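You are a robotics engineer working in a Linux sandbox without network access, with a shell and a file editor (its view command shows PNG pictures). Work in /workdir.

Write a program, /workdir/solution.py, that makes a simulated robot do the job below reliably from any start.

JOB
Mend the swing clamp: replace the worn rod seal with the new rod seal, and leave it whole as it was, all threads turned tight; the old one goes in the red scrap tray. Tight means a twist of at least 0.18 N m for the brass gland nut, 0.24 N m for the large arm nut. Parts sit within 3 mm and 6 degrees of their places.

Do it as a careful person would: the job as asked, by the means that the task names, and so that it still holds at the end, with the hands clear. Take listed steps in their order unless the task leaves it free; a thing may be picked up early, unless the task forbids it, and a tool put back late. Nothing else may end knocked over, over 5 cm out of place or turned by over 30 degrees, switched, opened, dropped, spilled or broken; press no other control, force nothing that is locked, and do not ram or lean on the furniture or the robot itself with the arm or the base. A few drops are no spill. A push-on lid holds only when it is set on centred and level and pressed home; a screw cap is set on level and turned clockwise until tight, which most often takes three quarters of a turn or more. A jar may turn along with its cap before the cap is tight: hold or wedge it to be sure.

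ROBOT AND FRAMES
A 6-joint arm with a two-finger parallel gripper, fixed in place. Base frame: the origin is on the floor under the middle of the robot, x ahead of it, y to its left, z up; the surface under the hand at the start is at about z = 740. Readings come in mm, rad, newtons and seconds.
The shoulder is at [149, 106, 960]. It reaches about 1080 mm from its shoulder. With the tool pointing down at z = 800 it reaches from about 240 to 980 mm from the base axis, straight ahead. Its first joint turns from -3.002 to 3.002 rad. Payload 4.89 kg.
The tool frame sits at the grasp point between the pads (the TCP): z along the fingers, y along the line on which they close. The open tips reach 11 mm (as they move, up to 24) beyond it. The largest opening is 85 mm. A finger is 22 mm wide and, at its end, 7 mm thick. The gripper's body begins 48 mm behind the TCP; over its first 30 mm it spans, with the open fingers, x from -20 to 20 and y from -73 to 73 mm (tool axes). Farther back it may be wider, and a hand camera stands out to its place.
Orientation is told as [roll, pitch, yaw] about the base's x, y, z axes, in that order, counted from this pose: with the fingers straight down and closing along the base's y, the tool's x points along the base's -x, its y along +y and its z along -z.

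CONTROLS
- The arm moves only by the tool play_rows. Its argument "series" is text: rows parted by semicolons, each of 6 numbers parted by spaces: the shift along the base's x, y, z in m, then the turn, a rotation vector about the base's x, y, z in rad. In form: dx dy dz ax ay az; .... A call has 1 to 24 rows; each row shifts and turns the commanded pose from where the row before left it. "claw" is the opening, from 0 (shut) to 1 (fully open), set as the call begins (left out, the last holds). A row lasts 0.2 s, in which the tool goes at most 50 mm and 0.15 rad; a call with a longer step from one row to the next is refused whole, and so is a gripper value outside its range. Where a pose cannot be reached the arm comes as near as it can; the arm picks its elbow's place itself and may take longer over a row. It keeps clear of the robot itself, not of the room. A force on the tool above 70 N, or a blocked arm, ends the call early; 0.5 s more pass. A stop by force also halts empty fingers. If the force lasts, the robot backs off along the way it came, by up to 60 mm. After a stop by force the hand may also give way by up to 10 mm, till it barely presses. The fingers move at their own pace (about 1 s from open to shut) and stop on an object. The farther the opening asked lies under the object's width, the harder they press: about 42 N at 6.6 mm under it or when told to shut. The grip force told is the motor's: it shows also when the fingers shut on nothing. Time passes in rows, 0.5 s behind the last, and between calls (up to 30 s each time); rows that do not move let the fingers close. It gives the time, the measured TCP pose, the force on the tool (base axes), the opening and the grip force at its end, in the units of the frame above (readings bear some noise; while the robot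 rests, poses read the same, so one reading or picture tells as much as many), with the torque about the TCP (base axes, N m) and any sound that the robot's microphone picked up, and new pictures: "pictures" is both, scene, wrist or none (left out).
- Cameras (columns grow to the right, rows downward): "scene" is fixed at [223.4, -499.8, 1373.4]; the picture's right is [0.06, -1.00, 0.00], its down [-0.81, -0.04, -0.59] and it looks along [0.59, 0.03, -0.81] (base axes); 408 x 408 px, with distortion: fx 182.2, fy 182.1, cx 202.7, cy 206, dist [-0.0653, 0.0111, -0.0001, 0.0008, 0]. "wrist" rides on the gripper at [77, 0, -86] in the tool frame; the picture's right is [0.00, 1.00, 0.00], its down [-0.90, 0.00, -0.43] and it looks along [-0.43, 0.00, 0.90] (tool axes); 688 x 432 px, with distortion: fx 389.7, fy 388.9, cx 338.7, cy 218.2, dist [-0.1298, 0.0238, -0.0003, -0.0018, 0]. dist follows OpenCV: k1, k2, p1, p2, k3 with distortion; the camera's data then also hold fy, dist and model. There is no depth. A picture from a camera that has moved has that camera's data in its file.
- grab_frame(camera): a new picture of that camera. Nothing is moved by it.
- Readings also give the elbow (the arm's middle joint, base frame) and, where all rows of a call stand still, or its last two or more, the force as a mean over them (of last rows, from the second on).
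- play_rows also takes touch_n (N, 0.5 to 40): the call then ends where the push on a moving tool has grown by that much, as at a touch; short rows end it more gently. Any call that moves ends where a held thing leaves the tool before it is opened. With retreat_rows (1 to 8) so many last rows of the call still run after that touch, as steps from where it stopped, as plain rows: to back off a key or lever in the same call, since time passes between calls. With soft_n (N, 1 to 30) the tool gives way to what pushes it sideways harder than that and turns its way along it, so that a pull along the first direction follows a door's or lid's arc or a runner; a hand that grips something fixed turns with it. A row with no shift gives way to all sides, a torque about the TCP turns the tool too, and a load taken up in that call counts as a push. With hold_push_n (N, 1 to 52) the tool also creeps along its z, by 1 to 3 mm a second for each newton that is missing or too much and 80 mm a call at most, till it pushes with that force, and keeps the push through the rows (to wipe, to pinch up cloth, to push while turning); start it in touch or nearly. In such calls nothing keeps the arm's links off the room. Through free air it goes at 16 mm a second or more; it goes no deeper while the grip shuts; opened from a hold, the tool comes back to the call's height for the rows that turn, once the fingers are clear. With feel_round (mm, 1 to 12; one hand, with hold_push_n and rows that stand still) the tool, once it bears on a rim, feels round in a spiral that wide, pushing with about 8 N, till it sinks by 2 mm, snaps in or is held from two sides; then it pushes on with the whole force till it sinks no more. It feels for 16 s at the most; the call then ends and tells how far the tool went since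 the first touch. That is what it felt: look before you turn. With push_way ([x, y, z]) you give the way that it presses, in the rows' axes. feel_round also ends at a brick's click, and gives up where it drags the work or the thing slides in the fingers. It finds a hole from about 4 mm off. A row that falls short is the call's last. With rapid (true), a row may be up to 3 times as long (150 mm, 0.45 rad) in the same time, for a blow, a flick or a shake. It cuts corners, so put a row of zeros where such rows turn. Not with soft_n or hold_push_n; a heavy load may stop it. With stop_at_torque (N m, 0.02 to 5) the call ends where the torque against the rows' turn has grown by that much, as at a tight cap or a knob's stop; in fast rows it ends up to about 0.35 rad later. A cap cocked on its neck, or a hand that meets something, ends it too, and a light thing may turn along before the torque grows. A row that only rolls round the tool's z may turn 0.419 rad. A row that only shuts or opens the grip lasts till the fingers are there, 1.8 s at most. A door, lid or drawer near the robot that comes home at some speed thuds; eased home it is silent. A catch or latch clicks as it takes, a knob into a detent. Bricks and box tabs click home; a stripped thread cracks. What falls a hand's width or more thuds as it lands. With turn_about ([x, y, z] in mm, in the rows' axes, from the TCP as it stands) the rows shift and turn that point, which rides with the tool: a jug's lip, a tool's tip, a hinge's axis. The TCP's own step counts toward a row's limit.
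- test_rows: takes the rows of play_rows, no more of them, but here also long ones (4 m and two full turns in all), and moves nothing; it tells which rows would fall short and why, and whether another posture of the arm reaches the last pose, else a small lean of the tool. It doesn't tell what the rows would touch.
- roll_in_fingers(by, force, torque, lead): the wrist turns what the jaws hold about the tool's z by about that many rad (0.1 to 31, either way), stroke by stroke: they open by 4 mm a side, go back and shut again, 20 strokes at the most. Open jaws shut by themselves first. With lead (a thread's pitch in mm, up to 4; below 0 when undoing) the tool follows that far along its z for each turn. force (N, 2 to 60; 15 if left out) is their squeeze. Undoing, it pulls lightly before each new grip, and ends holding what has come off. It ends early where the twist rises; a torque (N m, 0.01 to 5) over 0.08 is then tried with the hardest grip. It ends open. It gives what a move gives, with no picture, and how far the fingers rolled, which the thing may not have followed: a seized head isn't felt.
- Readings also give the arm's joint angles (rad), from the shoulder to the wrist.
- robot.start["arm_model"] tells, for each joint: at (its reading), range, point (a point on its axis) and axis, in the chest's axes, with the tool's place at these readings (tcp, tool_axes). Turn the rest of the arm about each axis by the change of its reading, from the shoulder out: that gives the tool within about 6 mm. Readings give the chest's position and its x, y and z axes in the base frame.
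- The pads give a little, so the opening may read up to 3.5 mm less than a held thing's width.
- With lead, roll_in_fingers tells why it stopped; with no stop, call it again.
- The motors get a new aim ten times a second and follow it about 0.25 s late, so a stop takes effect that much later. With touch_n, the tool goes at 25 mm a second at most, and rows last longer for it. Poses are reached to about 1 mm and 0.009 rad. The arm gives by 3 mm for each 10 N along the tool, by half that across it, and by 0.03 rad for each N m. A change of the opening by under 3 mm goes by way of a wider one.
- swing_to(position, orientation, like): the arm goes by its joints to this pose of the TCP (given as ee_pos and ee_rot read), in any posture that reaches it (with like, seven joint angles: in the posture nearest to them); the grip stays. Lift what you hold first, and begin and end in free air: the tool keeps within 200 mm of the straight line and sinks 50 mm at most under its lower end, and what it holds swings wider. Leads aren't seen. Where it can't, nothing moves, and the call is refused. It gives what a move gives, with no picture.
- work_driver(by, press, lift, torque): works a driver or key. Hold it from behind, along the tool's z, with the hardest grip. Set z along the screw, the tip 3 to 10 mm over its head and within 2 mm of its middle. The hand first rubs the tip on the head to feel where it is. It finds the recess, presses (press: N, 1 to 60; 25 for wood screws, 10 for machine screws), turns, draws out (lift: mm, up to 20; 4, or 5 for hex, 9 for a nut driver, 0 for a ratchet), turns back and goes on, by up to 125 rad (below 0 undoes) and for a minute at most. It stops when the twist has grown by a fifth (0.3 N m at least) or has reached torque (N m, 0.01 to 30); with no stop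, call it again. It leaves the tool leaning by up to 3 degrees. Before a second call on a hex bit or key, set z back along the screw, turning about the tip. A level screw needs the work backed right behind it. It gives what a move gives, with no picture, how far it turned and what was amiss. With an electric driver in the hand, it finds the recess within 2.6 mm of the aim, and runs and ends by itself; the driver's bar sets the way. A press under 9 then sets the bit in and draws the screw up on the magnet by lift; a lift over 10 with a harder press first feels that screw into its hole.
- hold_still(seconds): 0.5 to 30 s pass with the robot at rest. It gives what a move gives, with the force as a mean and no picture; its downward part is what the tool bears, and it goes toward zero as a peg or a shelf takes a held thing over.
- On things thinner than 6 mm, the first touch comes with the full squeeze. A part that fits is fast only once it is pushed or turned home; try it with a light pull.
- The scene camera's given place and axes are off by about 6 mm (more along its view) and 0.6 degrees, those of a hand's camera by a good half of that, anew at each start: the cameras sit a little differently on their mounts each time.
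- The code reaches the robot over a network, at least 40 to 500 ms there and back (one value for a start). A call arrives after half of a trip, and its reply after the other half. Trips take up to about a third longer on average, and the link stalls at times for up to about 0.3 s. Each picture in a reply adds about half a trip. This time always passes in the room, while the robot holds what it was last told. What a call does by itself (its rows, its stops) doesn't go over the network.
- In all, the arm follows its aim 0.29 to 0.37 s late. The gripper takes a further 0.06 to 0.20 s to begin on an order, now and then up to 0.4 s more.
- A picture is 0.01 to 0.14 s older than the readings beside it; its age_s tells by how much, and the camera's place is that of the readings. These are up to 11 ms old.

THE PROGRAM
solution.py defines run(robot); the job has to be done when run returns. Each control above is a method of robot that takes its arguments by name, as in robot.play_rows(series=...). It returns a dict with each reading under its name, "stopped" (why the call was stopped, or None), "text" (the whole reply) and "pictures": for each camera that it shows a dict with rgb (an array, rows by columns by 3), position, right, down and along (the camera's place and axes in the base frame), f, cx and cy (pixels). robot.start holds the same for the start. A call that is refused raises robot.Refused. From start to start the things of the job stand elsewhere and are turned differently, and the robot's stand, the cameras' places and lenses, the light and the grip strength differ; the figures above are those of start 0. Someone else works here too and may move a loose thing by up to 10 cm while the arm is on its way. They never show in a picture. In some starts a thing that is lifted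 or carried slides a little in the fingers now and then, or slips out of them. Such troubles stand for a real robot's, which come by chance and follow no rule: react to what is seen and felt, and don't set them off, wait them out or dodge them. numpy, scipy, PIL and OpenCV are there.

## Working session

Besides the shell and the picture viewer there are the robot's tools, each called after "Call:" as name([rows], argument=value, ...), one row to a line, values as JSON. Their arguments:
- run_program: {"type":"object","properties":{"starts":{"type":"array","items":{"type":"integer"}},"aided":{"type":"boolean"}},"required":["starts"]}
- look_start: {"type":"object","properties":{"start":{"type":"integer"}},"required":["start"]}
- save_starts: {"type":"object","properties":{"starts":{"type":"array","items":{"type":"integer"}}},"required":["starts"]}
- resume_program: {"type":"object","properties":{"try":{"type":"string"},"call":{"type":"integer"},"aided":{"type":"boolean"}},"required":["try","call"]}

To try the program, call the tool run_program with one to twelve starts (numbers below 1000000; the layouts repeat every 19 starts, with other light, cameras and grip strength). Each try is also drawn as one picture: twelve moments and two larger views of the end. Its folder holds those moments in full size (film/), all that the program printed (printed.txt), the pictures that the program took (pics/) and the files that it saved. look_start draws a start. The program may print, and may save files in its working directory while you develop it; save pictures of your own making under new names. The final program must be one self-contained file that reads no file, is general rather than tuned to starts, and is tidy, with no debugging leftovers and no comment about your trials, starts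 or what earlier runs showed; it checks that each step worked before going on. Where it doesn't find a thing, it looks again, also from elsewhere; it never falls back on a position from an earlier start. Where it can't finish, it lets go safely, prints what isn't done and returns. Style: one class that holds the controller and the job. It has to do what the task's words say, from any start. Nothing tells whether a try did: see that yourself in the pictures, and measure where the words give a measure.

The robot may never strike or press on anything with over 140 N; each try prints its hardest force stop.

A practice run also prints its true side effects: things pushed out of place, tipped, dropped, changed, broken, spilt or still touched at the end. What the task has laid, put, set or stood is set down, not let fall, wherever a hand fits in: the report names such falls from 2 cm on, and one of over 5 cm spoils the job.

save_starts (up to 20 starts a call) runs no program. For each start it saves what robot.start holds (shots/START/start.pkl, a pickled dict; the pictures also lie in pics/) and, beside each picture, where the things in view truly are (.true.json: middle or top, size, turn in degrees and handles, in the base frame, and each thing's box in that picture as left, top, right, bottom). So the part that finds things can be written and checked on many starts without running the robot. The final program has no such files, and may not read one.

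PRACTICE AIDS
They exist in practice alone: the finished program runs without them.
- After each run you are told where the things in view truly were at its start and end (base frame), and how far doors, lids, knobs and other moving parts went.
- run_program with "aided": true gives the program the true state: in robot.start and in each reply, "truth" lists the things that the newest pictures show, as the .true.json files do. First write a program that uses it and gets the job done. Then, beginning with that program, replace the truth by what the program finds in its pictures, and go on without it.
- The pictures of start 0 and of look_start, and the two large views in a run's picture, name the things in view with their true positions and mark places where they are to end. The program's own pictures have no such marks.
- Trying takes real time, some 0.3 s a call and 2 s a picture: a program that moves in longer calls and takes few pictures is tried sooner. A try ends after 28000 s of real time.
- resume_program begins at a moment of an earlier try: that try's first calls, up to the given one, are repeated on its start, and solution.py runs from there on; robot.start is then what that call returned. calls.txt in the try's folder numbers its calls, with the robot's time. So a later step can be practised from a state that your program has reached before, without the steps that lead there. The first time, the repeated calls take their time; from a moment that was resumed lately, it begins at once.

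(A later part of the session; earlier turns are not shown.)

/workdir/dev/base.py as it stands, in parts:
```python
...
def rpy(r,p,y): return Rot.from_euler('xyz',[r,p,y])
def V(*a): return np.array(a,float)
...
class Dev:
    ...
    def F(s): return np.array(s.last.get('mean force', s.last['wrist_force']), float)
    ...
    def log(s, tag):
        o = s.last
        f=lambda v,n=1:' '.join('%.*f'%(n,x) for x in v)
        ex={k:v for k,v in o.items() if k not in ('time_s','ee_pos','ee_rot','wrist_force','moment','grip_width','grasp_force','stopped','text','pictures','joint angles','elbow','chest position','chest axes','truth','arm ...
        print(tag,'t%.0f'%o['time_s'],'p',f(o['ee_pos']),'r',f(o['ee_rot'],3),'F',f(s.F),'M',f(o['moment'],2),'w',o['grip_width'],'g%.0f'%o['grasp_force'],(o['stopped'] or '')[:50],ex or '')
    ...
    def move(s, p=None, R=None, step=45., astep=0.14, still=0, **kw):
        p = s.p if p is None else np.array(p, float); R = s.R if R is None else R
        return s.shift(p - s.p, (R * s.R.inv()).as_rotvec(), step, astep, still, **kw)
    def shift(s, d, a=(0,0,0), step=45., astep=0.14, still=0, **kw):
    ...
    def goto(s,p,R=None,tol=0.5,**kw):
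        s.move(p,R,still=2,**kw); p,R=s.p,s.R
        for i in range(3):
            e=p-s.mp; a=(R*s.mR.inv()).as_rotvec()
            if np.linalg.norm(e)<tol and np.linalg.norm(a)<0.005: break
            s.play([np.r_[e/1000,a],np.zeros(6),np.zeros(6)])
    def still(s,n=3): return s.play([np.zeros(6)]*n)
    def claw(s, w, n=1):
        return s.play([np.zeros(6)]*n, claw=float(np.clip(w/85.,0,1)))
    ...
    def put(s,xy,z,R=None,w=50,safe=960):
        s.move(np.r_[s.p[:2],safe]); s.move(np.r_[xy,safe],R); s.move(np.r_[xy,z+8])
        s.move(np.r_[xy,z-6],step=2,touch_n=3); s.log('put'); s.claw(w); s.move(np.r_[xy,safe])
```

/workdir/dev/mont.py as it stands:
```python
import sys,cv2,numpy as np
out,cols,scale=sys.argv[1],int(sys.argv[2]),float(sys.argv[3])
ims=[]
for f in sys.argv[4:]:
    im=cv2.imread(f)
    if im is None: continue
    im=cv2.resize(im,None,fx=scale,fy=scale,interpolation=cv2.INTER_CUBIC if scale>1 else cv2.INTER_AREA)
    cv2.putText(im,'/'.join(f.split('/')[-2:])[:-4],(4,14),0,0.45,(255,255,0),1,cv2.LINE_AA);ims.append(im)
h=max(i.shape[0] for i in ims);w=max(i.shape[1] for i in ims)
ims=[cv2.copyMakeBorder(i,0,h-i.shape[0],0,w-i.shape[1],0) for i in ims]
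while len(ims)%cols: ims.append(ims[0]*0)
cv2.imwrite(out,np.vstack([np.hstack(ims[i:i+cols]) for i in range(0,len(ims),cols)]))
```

Call:
run_program(starts=[1,2,3,4,5,6,7,8,9,10,11,12], aided=true)

```text
start 1: the program ran to its end; ended at 40 s after 29 calls; force stops 0; side effects: none; picture: runs/018_start1/film.png
truly, at the start (base frame, mm): new rod seal middle [609.0, -425.0, 749.0], turned 53.0 degrees; gland plate middle [790.0, -320.0, 815.0], turned -90.0 degrees; clamp arm middle [755.0, -320.0, 871.0], turned -90.0 degrees; brass gland nut middle [790.0, -274.0, 833.0], turned -90.0 degrees; brass gland nut middle [790.0, -366.0, 833.0], turned -90.0 degrees; large arm nut middle [790.0, -320.0, 893.0], turned -90.0 degrees; scrap top [810.0, -80.0, 744.0], turned -90.0 degrees
truly, at the end (base frame, mm): new rod seal middle [609.0, -425.0, 749.0], turned 53.0 degrees; gland plate middle [790.0, -320.0, 815.0], turned -90.0 degrees; clamp arm middle [755.0, -320.0, 871.0], turned -90.0 degrees; brass gland nut middle [790.0, -274.0, 833.0], turned -90.0 degrees; brass gland nut middle [790.0, -366.0, 833.0], turned -90.0 degrees; large arm nut middle [790.0, -320.0, 893.0], turned -90.0 degrees; scrap top [810.0, -80.0, 744.0], turned -90.0 degrees; red scrap tray middle [810.0, -80.0, 755.0], turned -90.0 degrees; leaflet middle [1028.0, -238.0, 873.0], turned -99.0 degrees
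o0 0 [ 642. -320. 1068.] [1.  1.4 2.1] | c0 0 [ 710. -320.  945.] [-1.   2.   0.1] | c1 0 [ 755. -281.  959.] [-0.2  1.   0.6] | c2 0 [ 765. -326.  965.] [1.1 0.1 0.6] | c3 0 [ 778. -320.  965.] [0.1 0.3 1.4] | c4 0 [ 735. -374.  952.] [-0.3  0.2  0.4] | c5 0 [ 768. -313.  965.] [0.7 0.5 0.3] | o1 0 [ 740. -500. 1040.] [ 0.1 -0.7  1.4] | o2 0 [ 740. -140. 1040.] [-0.3  1.6  2.2] | grip 31.8

start 2: the program ran to its end; ended at 38 s after 30 calls; force stops 0; side effects: none; picture: runs/018_start2/film.png
truly, at the start (base frame, mm): new rod seal middle [716.0, -309.0, 749.0], turned 76.0 degrees; gland plate middle [890.0, -270.0, 815.0], turned -90.0 degrees; clamp arm middle [855.0, -270.0, 871.0], turned -90.0 degrees; brass gland nut middle [890.0, -224.0, 833.0], turned -90.0 degrees; brass gland nut middle [890.0, -316.0, 833.0], turned -90.0 degrees; large arm nut middle [890.0, -270.0, 893.0], turned -90.0 degrees; scrap top [910.0, -30.0, 744.0], turned -90.0 degrees
truly, at the end (base frame, mm): new rod seal middle [716.0, -309.0, 749.0], turned 76.0 degrees; gland plate middle [890.0, -270.0, 815.0], turned -90.0 degrees; clamp arm middle [855.0, -270.0, 871.0], turned -90.0 degrees; brass gland nut middle [890.0, -224.0, 833.0], turned -90.0 degrees; brass gland nut middle [890.0, -316.0, 833.0], turned -90.0 degrees; large arm nut middle [890.0, -270.0, 893.0], turned -90.0 degrees; scrap top [910.0, -30.0, 744.0], turned -90.0 degrees; red scrap tray middle [910.0, -30.0, 755.0], turned -90.0 degrees; leaflet middle [1175.0, -247.0, 873.0], turned -100.0 degrees
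o0 0 [ 742. -270. 1068.] [ 1.4 -2.2  1. ] | c0 0 [ 810. -270.  945.] [ 1.3  0.9 -0.2] | c1 0 [ 855. -231.  959.] [ 1.3  1.2 -2. ] | c2 0 [ 865. -276.  965.] [0.8 0.3 0.5] | c3 0 [ 878. -270.  965.] [0.2 0.4 0.3] | c4 0 [ 835. -324.  952.] [ 0.1  0.8 -0. ] | c5 0 [ 868. -263.  965.] [-0.1  1.1  0. ] | o1 0.15 [ 800. -428. 1038.] [-3.4  0.3  3.3] | o2 0 [ 840.  -90. 1040.] [-0.4 -0.4 -1.8] | grip 32.2

start 3: the program ran to its end; ended at 36 s after 29 calls; force stops 0; side effects: none; picture: runs/018_start3/film.png
truly, at the start (base frame, mm): new rod seal middle [765.0, -367.0, 749.0], turned 164.0 degrees; gland plate middle [840.0, -170.0, 815.0], turned -90.0 degrees; clamp arm middle [805.0, -170.0, 871.0], turned -90.0 degrees; brass gland nut middle [840.0, -216.0, 833.0], turned -90.0 degrees; large arm nut middle [840.0, -170.0, 893.0], turned -90.0 degrees; scrap top [860.0, 70.0, 744.0], turned -90.0 degrees
truly, at the end (base frame, mm): new rod seal middle [765.0, -367.0, 749.0], turned 164.0 degrees; gland plate middle [840.0, -170.0, 815.0], turned -90.0 degrees; clamp arm middle [805.0, -170.0, 871.0], turned -90.0 degrees; brass gland nut middle [840.0, -124.0, 833.0], turned -90.0 degrees; brass gland nut middle [840.0, -216.0, 833.0], turned -90.0 degrees; large arm nut middle [840.0, -170.0, 893.0], turned -90.0 degrees; scrap top [860.0, 70.0, 744.0], turned -90.0 degrees; red scrap tray middle [860.0, 70.0, 755.0], turned -90.0 degrees; leaflet middle [1068.0, -145.0, 873.0], turned -86.0 degrees
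o0 0 [ 692. -170. 1068.] [-2.1 -0.6 -0.5] | c0 0 [ 760. -170.  945.] [-1.  -0.5  0.1] | c1 0 [ 805. -131.  959.] [-0.6  0.3 -0.2] | c2 0 [ 815. -176.  965.] [0.4 0.4 0.5] | c3 0 [ 828. -170.  965.] [-0.7 -0.3  0.7] | c4 0 [ 785. -224.  952.] [-0.2 -0.2  0.7] | c5 0 [ 818. -163.  965.] [-1.3  0.2 -1. ] | o1 0 [ 790. -350. 1040.] [-1.2 -0.   1.5] | o2 0 [ 790.   10. 1040.] [-1.2  0.5  0.7] | grip 28.0

start 4: the program ran to its end; ended at 36 s after 29 calls; force stops 0; side effects: none; picture: runs/018_start4/film.png
truly, at the start (base frame, mm): new rod seal middle [672.0, -392.0, 749.0], turned -174.0 degrees; gland plate middle [840.0, -220.0, 815.0], turned -90.0 degrees; clamp arm middle [805.0, -220.0, 871.0], turned -90.0 degrees; scrap top [860.0, 20.0, 744.0], turned -90.0 degrees
truly, at the end (base frame, mm): gland plate middle [840.0, -220.0, 815.0], turned -90.0 degrees; clamp arm middle [805.0, -220.0, 871.0], turned -90.0 degrees; brass gland nut middle [840.0, -174.0, 833.0], turned -90.0 degrees; scrap top [860.0, 20.0, 744.0], turned -90.0 degrees; red scrap tray middle [860.0, 20.0, 755.0], turned -90.0 degrees; leaflet middle [1147.0, -209.0, 873.0], turned -85.0 degrees
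o0 0 [ 692. -220. 1068.] [-1.4  0.  -1.9] | c0 0 [ 760. -220.  945.] [ 0.8  2.2 -0.2] | c1 0 [ 805. -181.  959.] [ 0.7 -0.7 -0.1] | c2 0 [ 815. -226.  965.] [ 1.2  0.3 -1.2] | c3 0 [ 828. -220.  965.] [ 0.3  0.2 -0.4] | c4 0 [ 785. -274.  952.] [-0.4  0.7 -0.5] | c5 0 [ 818. -213.  965.] [0.3 0.4 0.2] | o1 0 [ 790. -400. 1040.] [ 1.1 -0.7 -1.6] | o2 0 [ 790.  -40. 1040.] [ 0.8  2.6 -1.3] | grip 28.6

start 5: the program ran to its end; ended at 42 s after 30 calls; force stops 0; side effects: none; picture: runs/018_start5/film.png
truly, at the start (base frame, mm): new rod seal middle [720.0, -409.0, 749.0], turned -91.0 degrees; gland plate middle [890.0, -320.0, 815.0], turned -90.0 degrees; clamp arm middle [855.0, -320.0, 871.0], turned -90.0 degrees; brass gland nut middle [890.0, -274.0, 833.0], turned -90.0 degrees; brass gland nut middle [890.0, -366.0, 833.0], turned -90.0 degrees; large arm nut middle [890.0, -320.0, 893.0], turned -90.0 degrees; scrap top [910.0, -80.0, 744.0], turned -90.0 degrees
truly, at the end (base frame, mm): new rod seal middle [720.0, -409.0, 749.0], turned -91.0 degrees; gland plate middle [890.0, -320.0, 815.0], turned -90.0 degrees; clamp arm middle [855.0, -320.0, 871.0], turned -90.0 degrees; brass gland nut middle [890.0, -274.0, 833.0], turned -90.0 degrees; large arm nut middle [890.0, -320.0, 893.0], turned -90.0 degrees; scrap top [910.0, -80.0, 744.0], turned -90.0 degrees; red scrap tray middle [910.0, -80.0, 755.0], turned -90.0 degrees; leaflet middle [1153.0, -332.0, 873.0], turned -74.0 degrees
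o0 0 [ 742. -320. 1068.] [-0.1  1.9 -1. ] | c0 0 [ 810. -320.  945.] [1.  0.7 0. ] | c1 0 [ 855. -281.  959.] [ 0.6 -0.9  0.8] | c2 0 [ 865. -326.  965.] [ 0.3 -0.3  0.2] | c3 0 [ 878. -320.  965.] [ 0.9 -0.6  0.3] | c4 0 [ 835. -374.  952.] [-0.1  0.7 -0.2] | c5 0 [ 868. -313.  965.] [-0.7  0.7  0.3] | o1 0.15 [ 801. -477. 1038.] [ 0.6 -1.5 -0.1] | o2 0 [ 840. -140. 1040.] [ 0.2 -0.5  0.5] | grip 29.7

start 6: the program ran to its end; ended at 37 s after 29 calls; force stops 0; side effects: none; picture: runs/018_start6/film.png
truly, at the start (base frame, mm): new rod seal middle [652.0, -372.0, 749.0], turned -148.0 degrees; gland plate middle [690.0, -220.0, 815.0], turned -90.0 degrees; clamp arm middle [655.0, -220.0, 871.0], turned -90.0 degrees; brass gland nut middle [690.0, -174.0, 833.0], turned -90.0 degrees; brass gland nut middle [690.0, -266.0, 833.0], turned -90.0 degrees; large arm nut middle [690.0, -220.0, 893.0], turned -90.0 degrees; scrap top [710.0, 20.0, 744.0], turned -90.0 degrees; red scrap tray middle [710.0, 20.0, 755.0], turned -90.0 degrees
truly, at the end (base frame, mm): new rod seal middle [652.0, -372.0, 749.0], turned -148.0 degrees; gland plate middle [690.0, -220.0, 815.0], turned -90.0 degrees; clamp arm middle [655.0, -220.0, 871.0], turned -90.0 degrees; brass gland nut middle [690.0, -174.0, 833.0], turned -90.0 degrees; brass gland nut middle [690.0, -266.0, 833.0], turned -90.0 degrees; large arm nut middle [690.0, -220.0, 893.0], turned -90.0 degrees; scrap top [710.0, 20.0, 744.0], turned -90.0 degrees; red scrap tray middle [710.0, 20.0, 755.0], turned -90.0 degrees; leaflet middle [952.0, -152.0, 873.0], turned -74.0 degrees
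o0 0 [ 542. -220. 1068.] [-0.2  0.6  0.7] | c0 0 [ 610. -220.  945.] [ 1.5  0.1 -0.5] | c1 0 [ 655. -181.  959.] [ 0.4 -0.4  0. ] | c2 0 [ 665. -226.  965.] [ 0.1  0.  -0.2] | c3 0 [ 678. -220.  965.] [ 0.9  0.  -0.2] | c4 0 [ 635. -274.  952.] [0.2 0.5 0.6] | c5 0 [ 668. -213.  965.] [-1.   0.5  0.1] | o1 0 [ 640. -400. 1040.] [-0.2 -1.8 -0.9] | o2 0 [ 640.  -40. 1040.] [-0.3  1.6  0.5] | grip 29.1

start 7: the program ran to its end; ended at 41 s after 29 calls; force stops 0; side effects: none; picture: runs/018_start7/film.png
truly, at the start (base frame, mm): new rod seal middle [700.0, -295.0, 749.0], turned -24.0 degrees; gland plate middle [740.0, -170.0, 815.0], turned -90.0 degrees; clamp arm middle [705.0, -170.0, 871.0], turned -90.0 degrees; brass gland nut middle [740.0, -124.0, 833.0], turned -90.0 degrees; brass gland nut middle [740.0, -216.0, 833.0], turned -90.0 degrees; large arm nut middle [740.0, -170.0, 893.0], turned -90.0 degrees; scrap top [760.0, 70.0, 744.0], turned -90.0 degrees
truly, at the end (base frame, mm): new rod seal middle [700.0, -295.0, 749.0], turned -24.0 degrees; gland plate middle [740.0, -170.0, 815.0], turned -90.0 degrees; clamp arm middle [705.0, -170.0, 871.0], turned -90.0 degrees; brass gland nut middle [740.0, -124.0, 833.0], turned -90.0 degrees; brass gland nut middle [740.0, -216.0, 833.0], turned -90.0 degrees; large arm nut middle [740.0, -170.0, 893.0], turned -90.0 degrees; scrap top [760.0, 70.0, 744.0], turned -90.0 degrees; red scrap tray middle [760.0, 70.0, 755.0], turned -90.0 degrees; leaflet middle [949.0, -246.0, 873.0], turned -82.0 degrees
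o0 0 [ 592. -170. 1068.] [-0.5 -1.   0.7] | c0 0 [ 660. -170.  945.] [-0.1  1.1  0.5] | c1 0 [ 705. -131.  959.] [1.  1.6 0.4] | c2 0 [ 715. -176.  965.] [0.9 0.5 0.4] | c3 0 [ 728. -170.  965.] [0.4 0.9 0.5] | c4 0 [ 685. -224.  952.] [-0.   1.2  0.2] | c5 0 [ 718. -163.  965.] [-0.5  1.8  0.2] | o1 0 [ 690. -350. 1040.] [-0.2  1.5  0.4] | o2 0 [ 690.   10. 1040.] [0.8 2.5 0.3] | grip 31.6

start 8: the program ran to its end; ended at 40 s after 29 calls; force stops 0; side effects: none; picture: runs/018_start8/film.png
truly, at the start (base frame, mm): new rod seal middle [629.0, -424.0, 749.0], turned 5.0 degrees; gland plate middle [690.0, -220.0, 815.0], turned -90.0 degrees; clamp arm middle [655.0, -220.0, 871.0], turned -90.0 degrees; brass gland nut middle [690.0, -266.0, 833.0], turned -90.0 degrees; large arm nut middle [690.0, -220.0, 893.0], turned -90.0 degrees; scrap top [710.0, 20.0, 744.0], turned -90.0 degrees; yellow-ringed chuck middle [585.0, -605.0, 803.0], turned 0.0 degrees; blue-ringed chuck middle [585.0, -685.0, 803.0], turned 0.0 degrees; red-ringed chuck middle [665.0, -605.0, 803.0], turned -90.0 degrees; green-ringed chuck middle [665.0, -685.0, 803.0], turned -90.0 degrees
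truly, at the end (base frame, mm): new rod seal middle [629.0, -424.0, 749.0], turned 5.0 degrees; gland plate middle [690.0, -220.0, 815.0], turned -90.0 degrees; clamp arm middle [655.0, -220.0, 871.0], turned -90.0 degrees; brass gland nut middle [690.0, -174.0, 833.0], turned -90.0 degrees; brass gland nut middle [690.0, -266.0, 833.0], turned -90.0 degrees; large arm nut middle [690.0, -220.0, 893.0], turned -90.0 degrees; scrap top [710.0, 20.0, 744.0], turned -90.0 degrees; red scrap tray middle [710.0, 20.0, 755.0], turned -90.0 degrees; leaflet middle [1013.0, -136.0, 873.0], turned -92.0 degrees
o0 0 [ 542. -220. 1068.] [ 0.3 -1.2  0.5] | c0 0 [ 610. -220.  945.] [ 2.1 -2.6  1.1] | c1 0 [ 655. -181.  959.] [-0.1 -2.5 -0.4] | c2 0 [ 665. -226.  965.] [ 1.4 -1.2 -0.4] | c3 0 [ 678. -220.  965.] [ 0.3 -0.7 -0.4] | c4 0 [ 635. -274.  952.] [ 0.7 -0.4  0.8] | c5 0 [ 668. -213.  965.] [-0.7  1.7  0.6] | o1 0 [ 640. -400. 1040.] [1.4 1.9 2.9] | o2 0 [ 640.  -40. 1040.] [1.  0.3 1.4] | grip 31.7

start 9: the program ran to its end; ended at 35 s after 29 calls; force stops 0; side effects: none; picture: runs/018_start9/film.png
truly, at the start (base frame, mm): new rod seal middle [801.0, -492.0, 749.0], turned 137.0 degrees; gland plate middle [840.0, -270.0, 815.0], turned -90.0 degrees; clamp arm middle [805.0, -270.0, 871.0], turned -90.0 degrees; brass gland nut middle [840.0, -224.0, 833.0], turned -90.0 degrees; brass gland nut middle [840.0, -316.0, 833.0], turned -90.0 degrees; large arm nut middle [840.0, -270.0, 893.0], turned -90.0 degrees; scrap top [860.0, -30.0, 744.0], turned -90.0 degrees; red scrap tray middle [860.0, -30.0, 755.0], turned -90.0 degrees
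truly, at the end (base frame, mm): new rod seal middle [801.0, -492.0, 749.0], turned 137.0 degrees; gland plate middle [840.0, -270.0, 815.0], turned -90.0 degrees; clamp arm middle [805.0, -270.0, 871.0], turned -90.0 degrees; brass gland nut middle [840.0, -224.0, 833.0], turned -90.0 degrees; brass gland nut middle [840.0, -316.0, 833.0], turned -90.0 degrees; large arm nut middle [840.0, -270.0, 893.0], turned -90.0 degrees; scrap top [860.0, -30.0, 744.0], turned -90.0 degrees; red scrap tray middle [860.0, -30.0, 755.0], turned -90.0 degrees; leaflet middle [1112.0, -265.0, 873.0], turned -91.0 degrees
o0 0 [ 692. -270. 1068.] [ 0.3 -1.  -0.3] | c0 0 [ 760. -270.  945.] [-0.3 -1.2  0.7] | c1 0 [ 805. -231.  959.] [ 0.6 -0.8  0. ] | c2 0 [ 815. -276.  965.] [-0.2 -0.2 -0.6] | c3 0 [ 828. -270.  965.] [ 0.3  0.4 -0.3] | c4 0 [ 785. -324.  952.] [ 0.6  0.  -0. ] | c5 0 [ 818. -263.  965.] [0.2 0.6 0.3] | o1 0 [ 790. -450. 1040.] [ 0.4 -0.2  0.8] | o2 0 [ 790.  -90. 1040.] [-1.1  0.6 -0.1] | grip 26.8

start 10: the program ran to its end; ended at 39 s after 30 calls; force stops 0; side effects: none; picture: runs/018_start10/film.png
truly, at the start (base frame, mm): new rod seal middle [638.0, -304.0, 749.0], turned 118.0 degrees; gland plate middle [840.0, -320.0, 815.0], turned -90.0 degrees; clamp arm middle [805.0, -320.0, 871.0], turned -90.0 degrees; brass gland nut middle [840.0, -274.0, 833.0], turned -90.0 degrees; brass gland nut middle [840.0, -366.0, 833.0], turned -90.0 degrees; large arm nut middle [840.0, -320.0, 893.0], turned -90.0 degrees; scrap top [860.0, -80.0, 744.0], turned -90.0 degrees
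truly, at the end (base frame, mm): new rod seal middle [638.0, -304.0, 749.0], turned 118.0 degrees; gland plate middle [840.0, -320.0, 815.0], turned -90.0 degrees; clamp arm middle [805.0, -320.0, 871.0], turned -90.0 degrees; brass gland nut middle [840.0, -274.0, 833.0], turned -90.0 degrees; brass gland nut middle [840.0, -366.0, 833.0], turned -90.0 degrees; large arm nut middle [840.0, -320.0, 893.0], turned -90.0 degrees; scrap top [860.0, -80.0, 744.0], turned -90.0 degrees; red scrap tray middle [860.0, -80.0, 755.0], turned -90.0 degrees; leaflet middle [1126.0, -244.0, 873.0], turned -96.0 degrees
o0 0 [ 692. -320. 1068.] [ 0.5 -1.6 -1.7] | c0 0 [ 760. -320.  945.] [ 1.   0.7 -0.6] | c1 0 [ 805. -281.  959.] [ 1.2  0.7 -0.9] | c2 0 [ 815. -326.  965.] [ 0.8 -0.9  0.1] | c3 0 [ 828. -320.  965.] [ 0.3  0.2 -0.4] | c4 0 [ 785. -374.  952.] [ 0.4  0.4 -0.2] | c5 0 [ 818. -313.  965.] [-0.4  0.4  0.1] | o1 0.15 [ 752. -475. 1039.] [ 0.7 -0.6 -1.8] | o2 0 [ 790. -140. 1040.] [ 1.1  1.2 -0.6] | grip 40.0

start 11: the program ran to its end; ended at 40 s after 29 calls; force stops 0; side effects: none; picture: runs/018_start11/film.png
truly, at the start (base frame, mm): new rod seal middle [777.0, -310.0, 749.0], turned 63.0 degrees; gland plate middle [740.0, -170.0, 815.0], turned -90.0 degrees; clamp arm middle [705.0, -170.0, 871.0], turned -90.0 degrees; brass gland nut middle [740.0, -124.0, 833.0], turned -90.0 degrees; brass gland nut middle [740.0, -216.0, 833.0], turned -90.0 degrees; large arm nut middle [740.0, -170.0, 893.0], turned -90.0 degrees; scrap top [760.0, 70.0, 744.0], turned -90.0 degrees; red scrap tray middle [760.0, 70.0, 755.0], turned -90.0 degrees
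truly, at the end (base frame, mm): new rod seal middle [777.0, -310.0, 749.0], turned 63.0 degrees; gland plate middle [740.0, -170.0, 815.0], turned -90.0 degrees; clamp arm middle [705.0, -170.0, 871.0], turned -90.0 degrees; brass gland nut middle [740.0, -124.0, 833.0], turned -90.0 degrees; brass gland nut middle [740.0, -216.0, 833.0], turned -90.0 degrees; large arm nut middle [740.0, -170.0, 893.0], turned -90.0 degrees; scrap top [760.0, 70.0, 744.0], turned -90.0 degrees; red scrap tray middle [760.0, 70.0, 755.0], turned -90.0 degrees; leaflet middle [1020.0, -89.0, 873.0], turned -99.0 degrees
o0 0 [ 592. -170. 1068.] [ 0.3  0.  -0.5] | c0 0 [ 660. -170.  945.] [0.  0.1 0.1] | c1 0 [ 705. -131.  959.] [ 0.4  0.4 -0.1] | c2 0 [ 715. -176.  965.] [0.5 0.1 0.4] | c3 0 [ 728. -170.  965.] [0.5 0.2 0.2] | c4 0 [ 685. -224.  952.] [-0.2  0.4 -0.5] | c5 0 [ 718. -163.  965.] [-0.1  1.1  0. ] | o1 0 [ 690. -350. 1040.] [0.3 0.3 0.4] | o2 0 [ 690.   10. 1040.] [-0.2  0.8  0.4] | grip 30.0

start 12: the program ran to its end; ended at 37 s after 29 calls; force stops 0; side effects: none; picture: runs/018_start12/film.png
truly, at the start (base frame, mm): new rod seal middle [656.0, -169.0, 749.0], turned 105.0 degrees; gland plate middle [840.0, -220.0, 815.0], turned -90.0 degrees; clamp arm middle [805.0, -220.0, 871.0], turned -90.0 degrees; brass gland nut middle [840.0, -174.0, 833.0], turned -90.0 degrees; large arm nut middle [840.0, -220.0, 893.0], turned -90.0 degrees; scrap top [860.0, 20.0, 744.0], turned -90.0 degrees
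truly, at the end (base frame, mm): new rod seal middle [656.0, -169.0, 749.0], turned 105.0 degrees; gland plate middle [840.0, -220.0, 815.0], turned -90.0 degrees; clamp arm middle [805.0, -220.0, 871.0], turned -90.0 degrees; brass gland nut middle [840.0, -174.0, 833.0], turned -90.0 degrees; large arm nut middle [840.0, -220.0, 893.0], turned -90.0 degrees; scrap top [860.0, 20.0, 744.0], turned -90.0 degrees; red scrap tray middle [860.0, 20.0, 755.0], turned -90.0 degrees
o0 0 [ 692. -220. 1068.] [-0.9 -0.5  1.2] | c0 0 [ 760. -220.  945.] [0.5 0.  0.6] | c1 0 [ 805. -181.  959.] [-0.1 -0.4 -0.1] | c2 0 [ 815. -226.  965.] [ 0.1 -0.4 -0.1] | c3 0 [ 828. -220.  965.] [-0.1  0.1  0.5] | c4 0 [ 785. -274.  952.] [-0.4  0.7 -0.2] | c5 0 [ 818. -213.  965.] [-1.4 -0.7  0. ] | o1 0 [ 790. -400. 1040.] [-4.3  0.4  1.1] | o2 0 [ 790.  -40. 1040.] [-1.1  1.4  0.4] | grip 32.1
```

```bash
cd /workdir; python dev/mont.py pics/m.png 3 0.8 runs/018_start{1,2,3,4,5,6,7,8,9,10,11,12}/o0.png; python dev/mont.py pics/m2.png 3 0.8 runs/018_start4/{c0,c1,c2,c3,c4,c5,o1,o2}.png runs/018_start9/c3.png
```

```text
(no output)
```

View /workdir/pics/m.png

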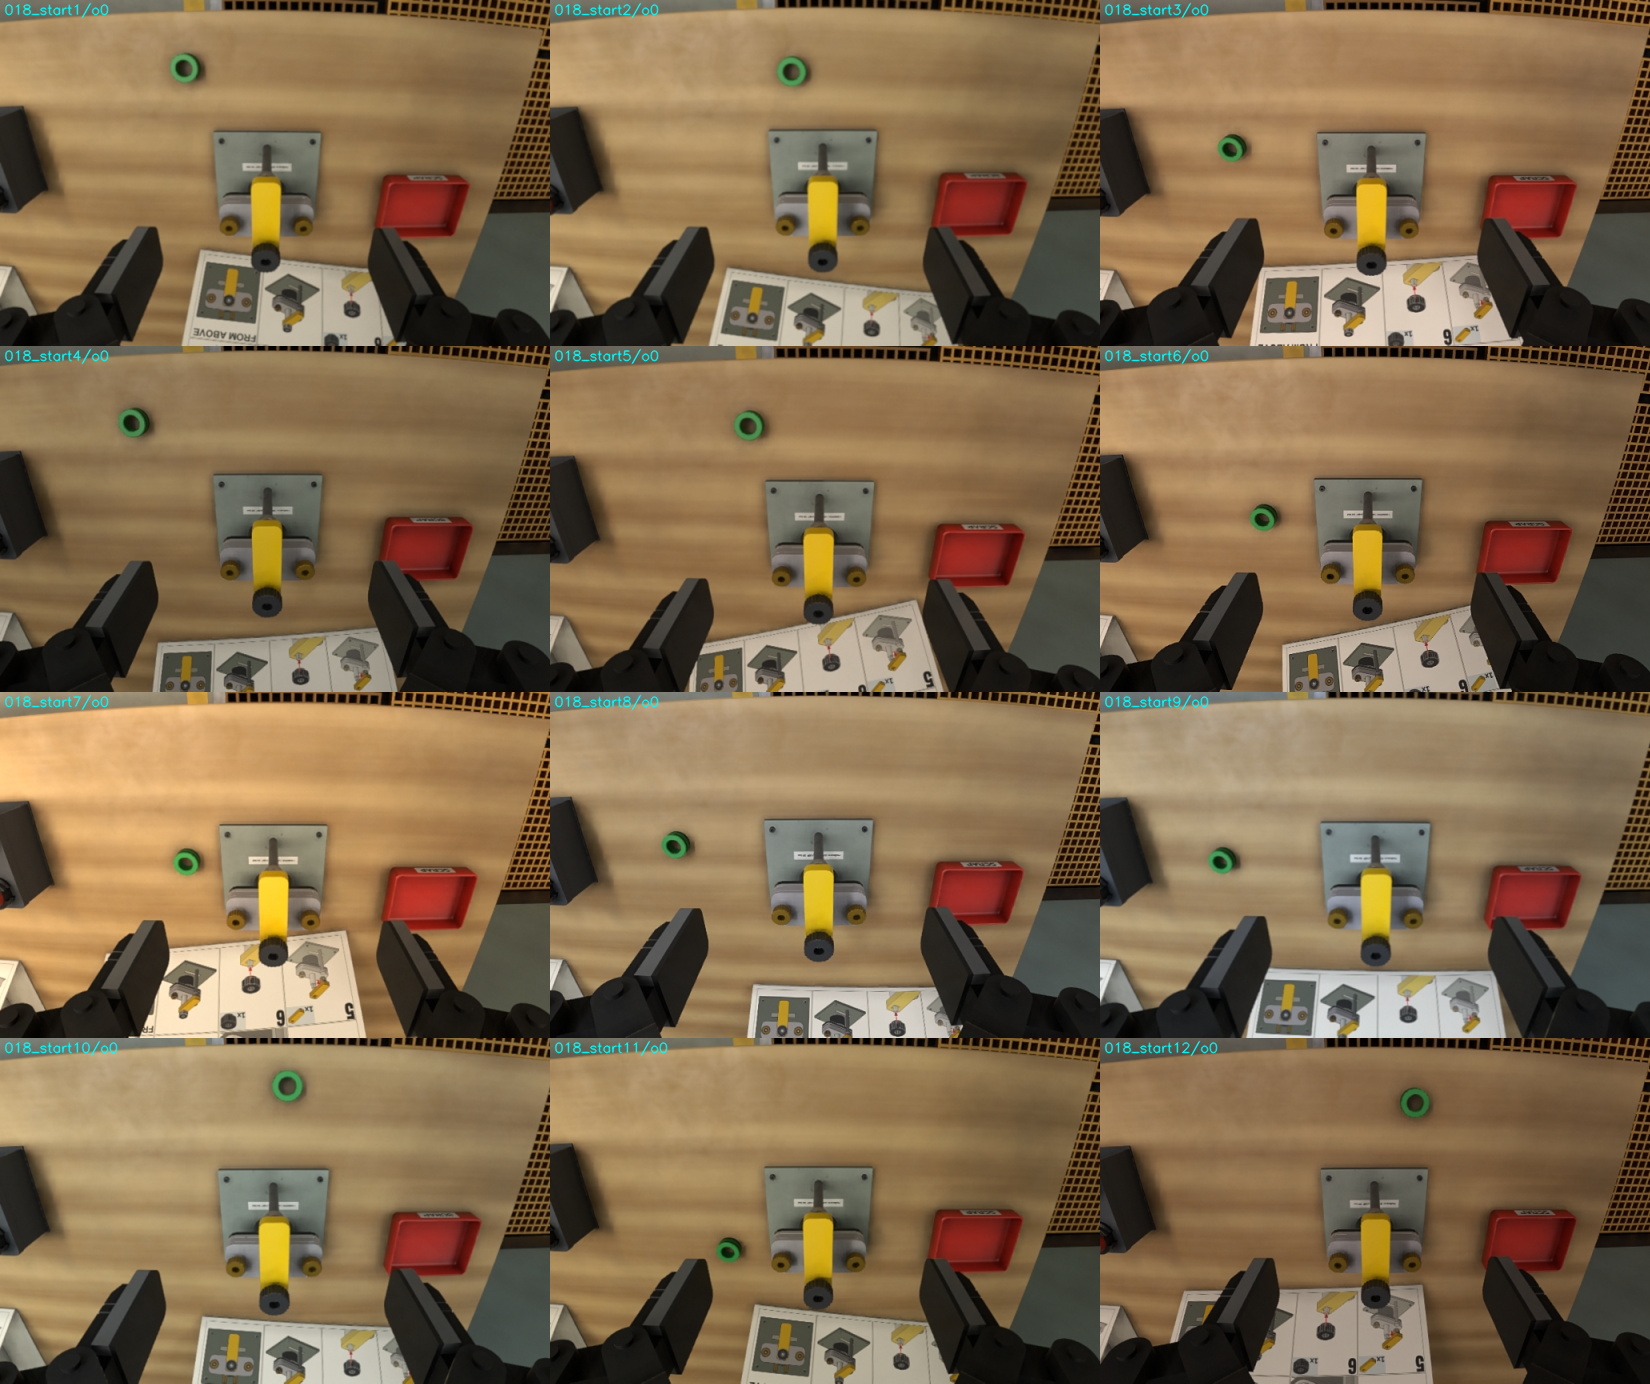

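View /workdir/pics/m2.png

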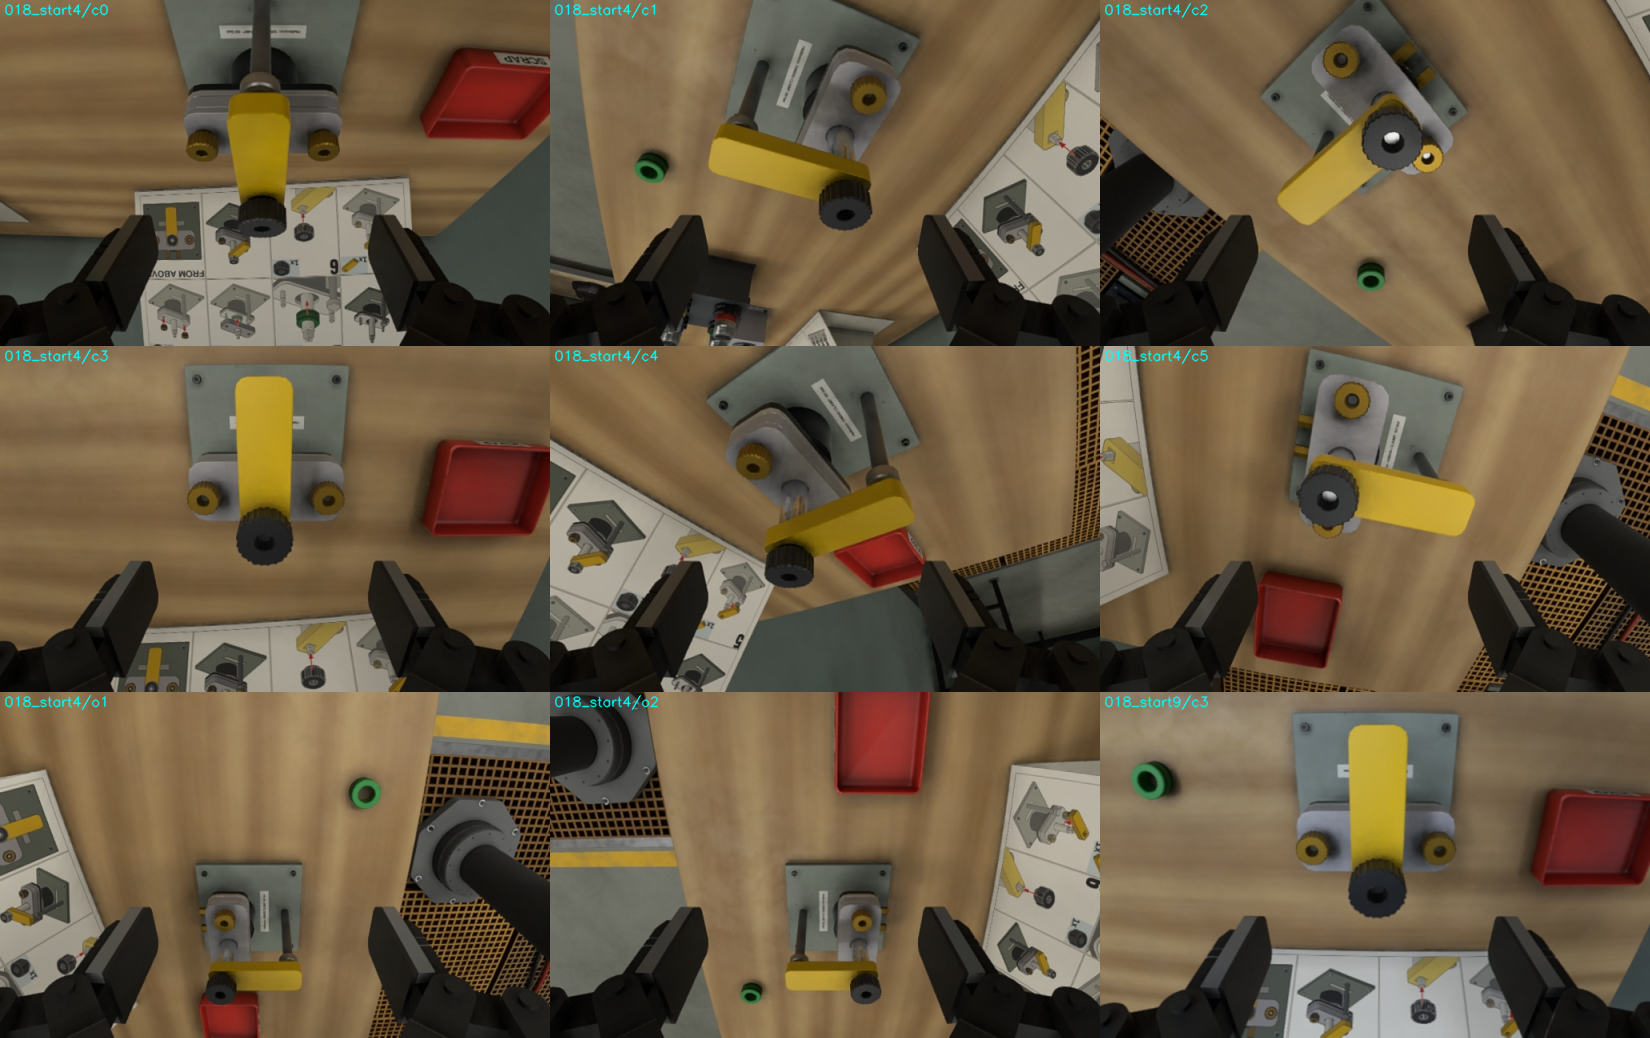

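```bash
cd /workdir; cat > dev/e14.py <<'EOF'
def run(robot):
    d = Dev(robot)
    C = V(840,-270,0.); Z=np.zeros(6)
    def mz(n=4): return np.mean([d.still(1)['moment'][2] for i in range(n)])
    def curve(tag,n,step):
        out=[]
        for j in range(n):
            d.shift([0,0,0],[0,0,step],still=1); out.append('%.2f/%.1f'%(mz(),d.last['grip_width']))
        print(tag,' '.join(out),'g',d.last['grasp_force'])
    def yaw(n):
        t=robot.grab_frame(camera='wrist')['truth']; print('   ',[(x['centre'],x['yaw']) for x in t if n in x['name']])
    d.move(C+[0,0,980],rpy(0,0,-1.571),claw=46/85)
    d.goto(C+[0,0,910],step=15,tol=1.2); d.claw(0); d.log('at')
    curve('loosen large',12,0.06); yaw('large')
    curve('tighten large',18,-0.06); yaw('large')
    d.claw(44); d.move(None,rpy(0,0,-2.7),astep=0.38)
    for k in range(14):
        d.claw(0); a=4.712
        d.shift([0,0,1.5*a/6.283],[0,0,a],astep=0.4)
        d.shift([0,0,4],still=3); 
        if d.F[2]>-2.5: break
        d.shift([0,0,-4]); d.claw(44); d.shift([0,0,0],[0,0,-a],astep=0.4)
    d.shift([0,0,25],step=5); d.move(None,rpy(0,0,0),astep=0.4); d.put(C[:2]+[-150,120],766,safe=950)
    d.claw(46); d.goto(C+[-35,0,940],tol=1.2); d.goto(C+[-35,0,892],step=15,tol=1.2); d.claw(0); d.shift([0,0,40],step=5); d.put(C[:2]+[-160,0],772,safe=950)
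    N=C+[0,46,0]
    d.move(N+[0,0,950],rpy(0,0,-1.571),claw=34/85); d.goto(N+[0,0,900],tol=1.2); d.goto(N+[0,0,851],step=10,tol=1.2); d.claw(0); d.log('at')
    curve('loosen brass',12,0.06); yaw('brass')
    curve('tighten brass',20,-0.06); yaw('brass')
    d.claw(33); d.move(None,rpy(0,0,-1.571+.39),astep=0.38); d.claw(0); d.log('regrip'); yaw('brass')
    curve('tighten brass corners',10,-0.06); yaw('brass')
    d.claw(33); d.move(None,rpy(0,0,-1.571),astep=0.38)
    d.last=robot.roll_in_fingers(by=1.0,torque=0.3,lead=1.25); d.log('roll'); print(d.last['text'][-400:]); yaw('brass')
EOF
cat dev/base.py dev/e14.py > solution.py
```

```text
(no output)
```

Call:
run_program(starts=[9], aided=true)

```text
start 9: the program ran to its end; ended at 506 s after 460 calls; force stops 0; side effects: none; picture: runs/019_start9/film.png
truly, at the start (base frame, mm): new rod seal middle [801.0, -492.0, 749.0], turned 137.0 degrees; gland plate middle [840.0, -270.0, 815.0], turned -90.0 degrees; clamp arm middle [805.0, -270.0, 871.0], turned -90.0 degrees; brass gland nut middle [840.0, -224.0, 833.0], turned -90.0 degrees; brass gland nut middle [840.0, -316.0, 833.0], turned -90.0 degrees; large arm nut middle [840.0, -270.0, 893.0], turned -90.0 degrees; scrap top [860.0, -30.0, 744.0], turned -90.0 degrees; red scrap tray middle [860.0, -30.0, 755.0], turned -90.0 degrees
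truly, at the end (base frame, mm): new rod seal middle [801.0, -492.0, 749.0], turned 137.0 degrees; gland plate middle [840.0, -270.0, 815.0], turned -90.0 degrees; clamp arm middle [682.0, -269.0, 748.0], turned -90.0 degrees; brass gland nut middle [840.0, -224.0, 833.0], turned -120.0 degrees; brass gland nut middle [840.0, -316.0, 833.0], turned -90.0 degrees; large arm nut middle [691.0, -150.0, 750.0], turned 53.0 degrees; scrap top [860.0, -30.0, 744.0], turned -90.0 degrees; red scrap tray middle [860.0, -30.0, 755.0], turned -90.0 degrees; leaflet middle [1112.0, -265.0, 873.0], turned -91.0 degrees; red-ringed chuck middle [815.0, -655.0, 803.0], turned -90.0 degrees; yellow-ringed chuck middle [735.0, -655.0, 803.0], turned 0.0 degrees
at t10 p 839.9 -270.3 910.0 r -0.002 -0.003 -1.576 F -1.9 -0.5 -0.2 M 0.01 -0.01 0.01 w 32.1 g40  
loosen large -0.00/32.1 0.00/32.1 0.00/32.1 -0.03/32.1 -0.02/32.1 -0.02/32.1 -0.02/32.1 -0.00/32.1 -0.01/32.1 -0.01/32.1 -0.02/32.1 -0.01/32.1 g 40.2
    [([840.0, -270.0, 893.0], -49.0)]
tighten large 0.01/32.1 -0.00/32.1 -0.02/32.1 -0.00/32.1 0.00/32.1 -0.01/32.1 0.02/32.1 0.02/32.1 0.01/32.1 0.04/32.1 0.02/32.1 0.02/32.1 0.07/32.1 0.07/32.1 0.07/32.1 0.11/32.1 0.09/31.6 0.02/31.6 g 39.3
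    [([840.0, -270.0, 893.0], -103.0)]
put t258 p 691.0 -150.2 768.0 r 0.002 -0.001 0.002 F -0.4 1.3 -0.2 M 0.02 -0.03 0.00 w 31.3 g40 stopped in row 6: the force on the tool changed by 
put t278 p 680.6 -269.3 772.6 r 0.002 0.000 0.002 F 1.0 0.4 -3.8 M -0.01 -0.01 -0.02 w 30.0 g40 stopped in row 6: the force on the tool changed by 
at t292 p 839.8 -224.6 851.4 r 0.002 0.002 -1.569 F 0.4 0.3 0.1 M -0.03 -0.04 0.01 w 23.9 g40  
loosen brass 0.02/23.9 -0.01/23.9 -0.03/23.9 -0.01/23.9 0.00/23.9 -0.01/23.9 -0.03/23.9 -0.01/23.9 0.02/23.9 -0.03/23.9 -0.03/23.9 -0.02/23.9 g 39.8
    [([840.0, -224.0, 833.0], -49.0), ([840.0, -316.0, 833.0], -90.0)]
tighten brass 0.00/23.9 0.01/23.9 0.02/23.9 0.01/23.9 0.02/23.9 0.00/23.9 -0.00/23.9 0.01/23.9 0.02/23.9 0.03/23.9 -0.01/23.9 0.02/23.9 0.04/23.9 0.04/23.9 0.06/23.9 0.06/23.9 0.06/23.9 0.05/23.7 -0.02/23.7 -0.04/23.1 g 40.0
    [([840.0, -224.0, 833.0], -105.0), ([840.0, -316.0, 833.0], -90.0)]
regrip t444 p 839.9 -223.6 851.0 r -0.005 0.000 -1.180 F 0.6 -0.1 -0.2 M -0.02 -0.08 0.03 w 23.8 g40  
    [([840.0, -224.0, 833.0], -104.0), ([840.0, -316.0, 833.0], -90.0)]
tighten brass corners -0.01/23.8 -0.05/23.1 -0.06/22.4 0.01/22.1 0.11/22.1 0.12/22.1 0.16/22.5 0.23/22.5 0.26/22.5 0.30/22.5 g 39.8
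    [([840.0, -224.0, 833.0], -120.0), ([840.0, -316.0, 833.0], -90.0)]
roll t506 p 840.0 -224.2 850.4 r -0.002 -0.002 -1.724 F 0.0 -0.1 -0.1 M -0.01 -0.01 0.04 w 35.1 g0 the twist at the wrist rose to the torque asked fo {'fingers rolled': 0.017, 'strokes': 2}
e: [0.7, 0.0, 0.5]
mean force: [0.04, -0.1, -0.06]
moment: [-0.01, -0.01, 0.04]
grip_width: 35.1
grasp_force: 0.0
joint angles: [-0.445, 0.897, 0.0, 1.019, 1.916, 1.573, 1.279]
elbow: [361.6, -136.7, 1223.1]
chest position: [0.0, -0.1, 959.9]
chest axes: [[1.0, 0.0, 0.0], [0.0, 1.0, 0.0], [0.0, 0.0, 1.0]]
fingers rolled: 0.017
strokes: 2
stopped: the twist at the wrist rose to the torque asked for
    [([840.0, -224.0, 833.0], -120.0), ([840.0, -316.0, 833.0], -90.0)]
```

```bash
cd /workdir; cat runs/019_start9/printed.txt | cut -c1-600
```

```text
at t10 p 839.9 -270.3 910.0 r -0.002 -0.003 -1.576 F -1.9 -0.5 -0.2 M 0.01 -0.01 0.01 w 32.1 g40  
loosen large -0.00/32.1 0.00/32.1 0.00/32.1 -0.03/32.1 -0.02/32.1 -0.02/32.1 -0.02/32.1 -0.00/32.1 -0.01/32.1 -0.01/32.1 -0.02/32.1 -0.01/32.1 g 40.2
    [([840.0, -270.0, 893.0], -49.0)]
tighten large 0.01/32.1 -0.00/32.1 -0.02/32.1 -0.00/32.1 0.00/32.1 -0.01/32.1 0.02/32.1 0.02/32.1 0.01/32.1 0.04/32.1 0.02/32.1 0.02/32.1 0.07/32.1 0.07/32.1 0.07/32.1 0.11/32.1 0.09/31.6 0.02/31.6 g 39.3
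    [([840.0, -270.0, 893.0], -103.0)]
put t258 p 691.0 -150.2 768.0 r 0.002 -0.001 0.002 F -0.4 1.3 -0.2 M 0.02 -0.03 0.00 w 31.3 g40 stopped in row 6: the force on the tool changed by 
put t278 p 680.6 -269.3 772.6 r 0.002 0.000 0.002 F 1.0 0.4 -3.8 M -0.01 -0.01 -0.02 w 30.0 g40 stopped in row 6: the force on the tool changed by 
at t292 p 839.8 -224.6 851.4 r 0.002 0.002 -1.569 F 0.4 0.3 0.1 M -0.03 -0.04 0.01 w 23.9 g40  
loosen brass 0.02/23.9 -0.01/23.9 -0.03/23.9 -0.01/23.9 0.00/23.9 -0.01/23.9 -0.03/23.9 -0.01/23.9 0.02/23.9 -0.03/23.9 -0.03/23.9 -0.02/23.9 g 39.8
    [([840.0, -224.0, 833.0], -49.0), ([840.0, -316.0, 833.0], -90.0)]
tighten brass 0.00/23.9 0.01/23.9 0.02/23.9 0.01/23.9 0.02/23.9 0.00/23.9 -0.00/23.9 0.01/23.9 0.02/23.9 0.03/23.9 -0.01/23.9 0.02/23.9 0.04/23.9 0.04/23.9 0.06/23.9 0.06/23.9 0.06/23.9 0.05/23.7 -0.02/23.7 -0.04/23.1 g 40.0
    [([840.0, -224.0, 833.0], -105.0), ([840.0, -316.0, 833.0], -90.0)]
regrip t444 p 839.9 -223.6 851.0 r -0.005 0.000 -1.180 F 0.6 -0.1 -0.2 M -0.02 -0.08 0.03 w 23.8 g40  
    [([840.0, -224.0, 833.0], -104.0), ([840.0, -316.0, 833.0], -90.0)]
tighten brass corners -0.01/23.8 -0.05/23.1 -0.06/22.4 0.01/22.1 0.11/22.1 0.12/22.1 0.16/22.5 0.23/22.5 0.26/22.5 0.30/22.5 g 39.8
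    [([840.0, -224.0, 833.0], -120.0), ([840.0, -316.0, 833.0], -90.0)]
roll t506 p 840.0 -224.2 850.4 r -0.002 -0.002 -1.724 F 0.0 -0.1 -0.1 M -0.01 -0.01 0.04 w 35.1 g0 the twist at the wrist rose to the torque asked fo {'fingers rolled': 0.017, 'strokes': 2}
e: [0.7, 0.0, 0.5]
mean force: [0.04, -0.1, -0.06]
moment: [-0.01, -0.01, 0.04]
grip_width: 35.1
grasp_force: 0.0
joint angles: [-0.445, 0.897, 0.0, 1.019, 1.916, 1.573, 1.279]
elbow: [361.6, -136.7, 1223.1]
chest position: [0.0, -0.1, 959.9]
chest axes: [[1.0, 0.0, 0.0], [0.0, 1.0, 0.0], [0.0, 0.0, 1.0]]
fingers rolled: 0.017
strokes: 2
stopped: the twist at the wrist rose to the torque asked for
    [([840.0, -224.0, 833.0], -120.0), ([840.0, -316.0, 833.0], -90.0)]
```

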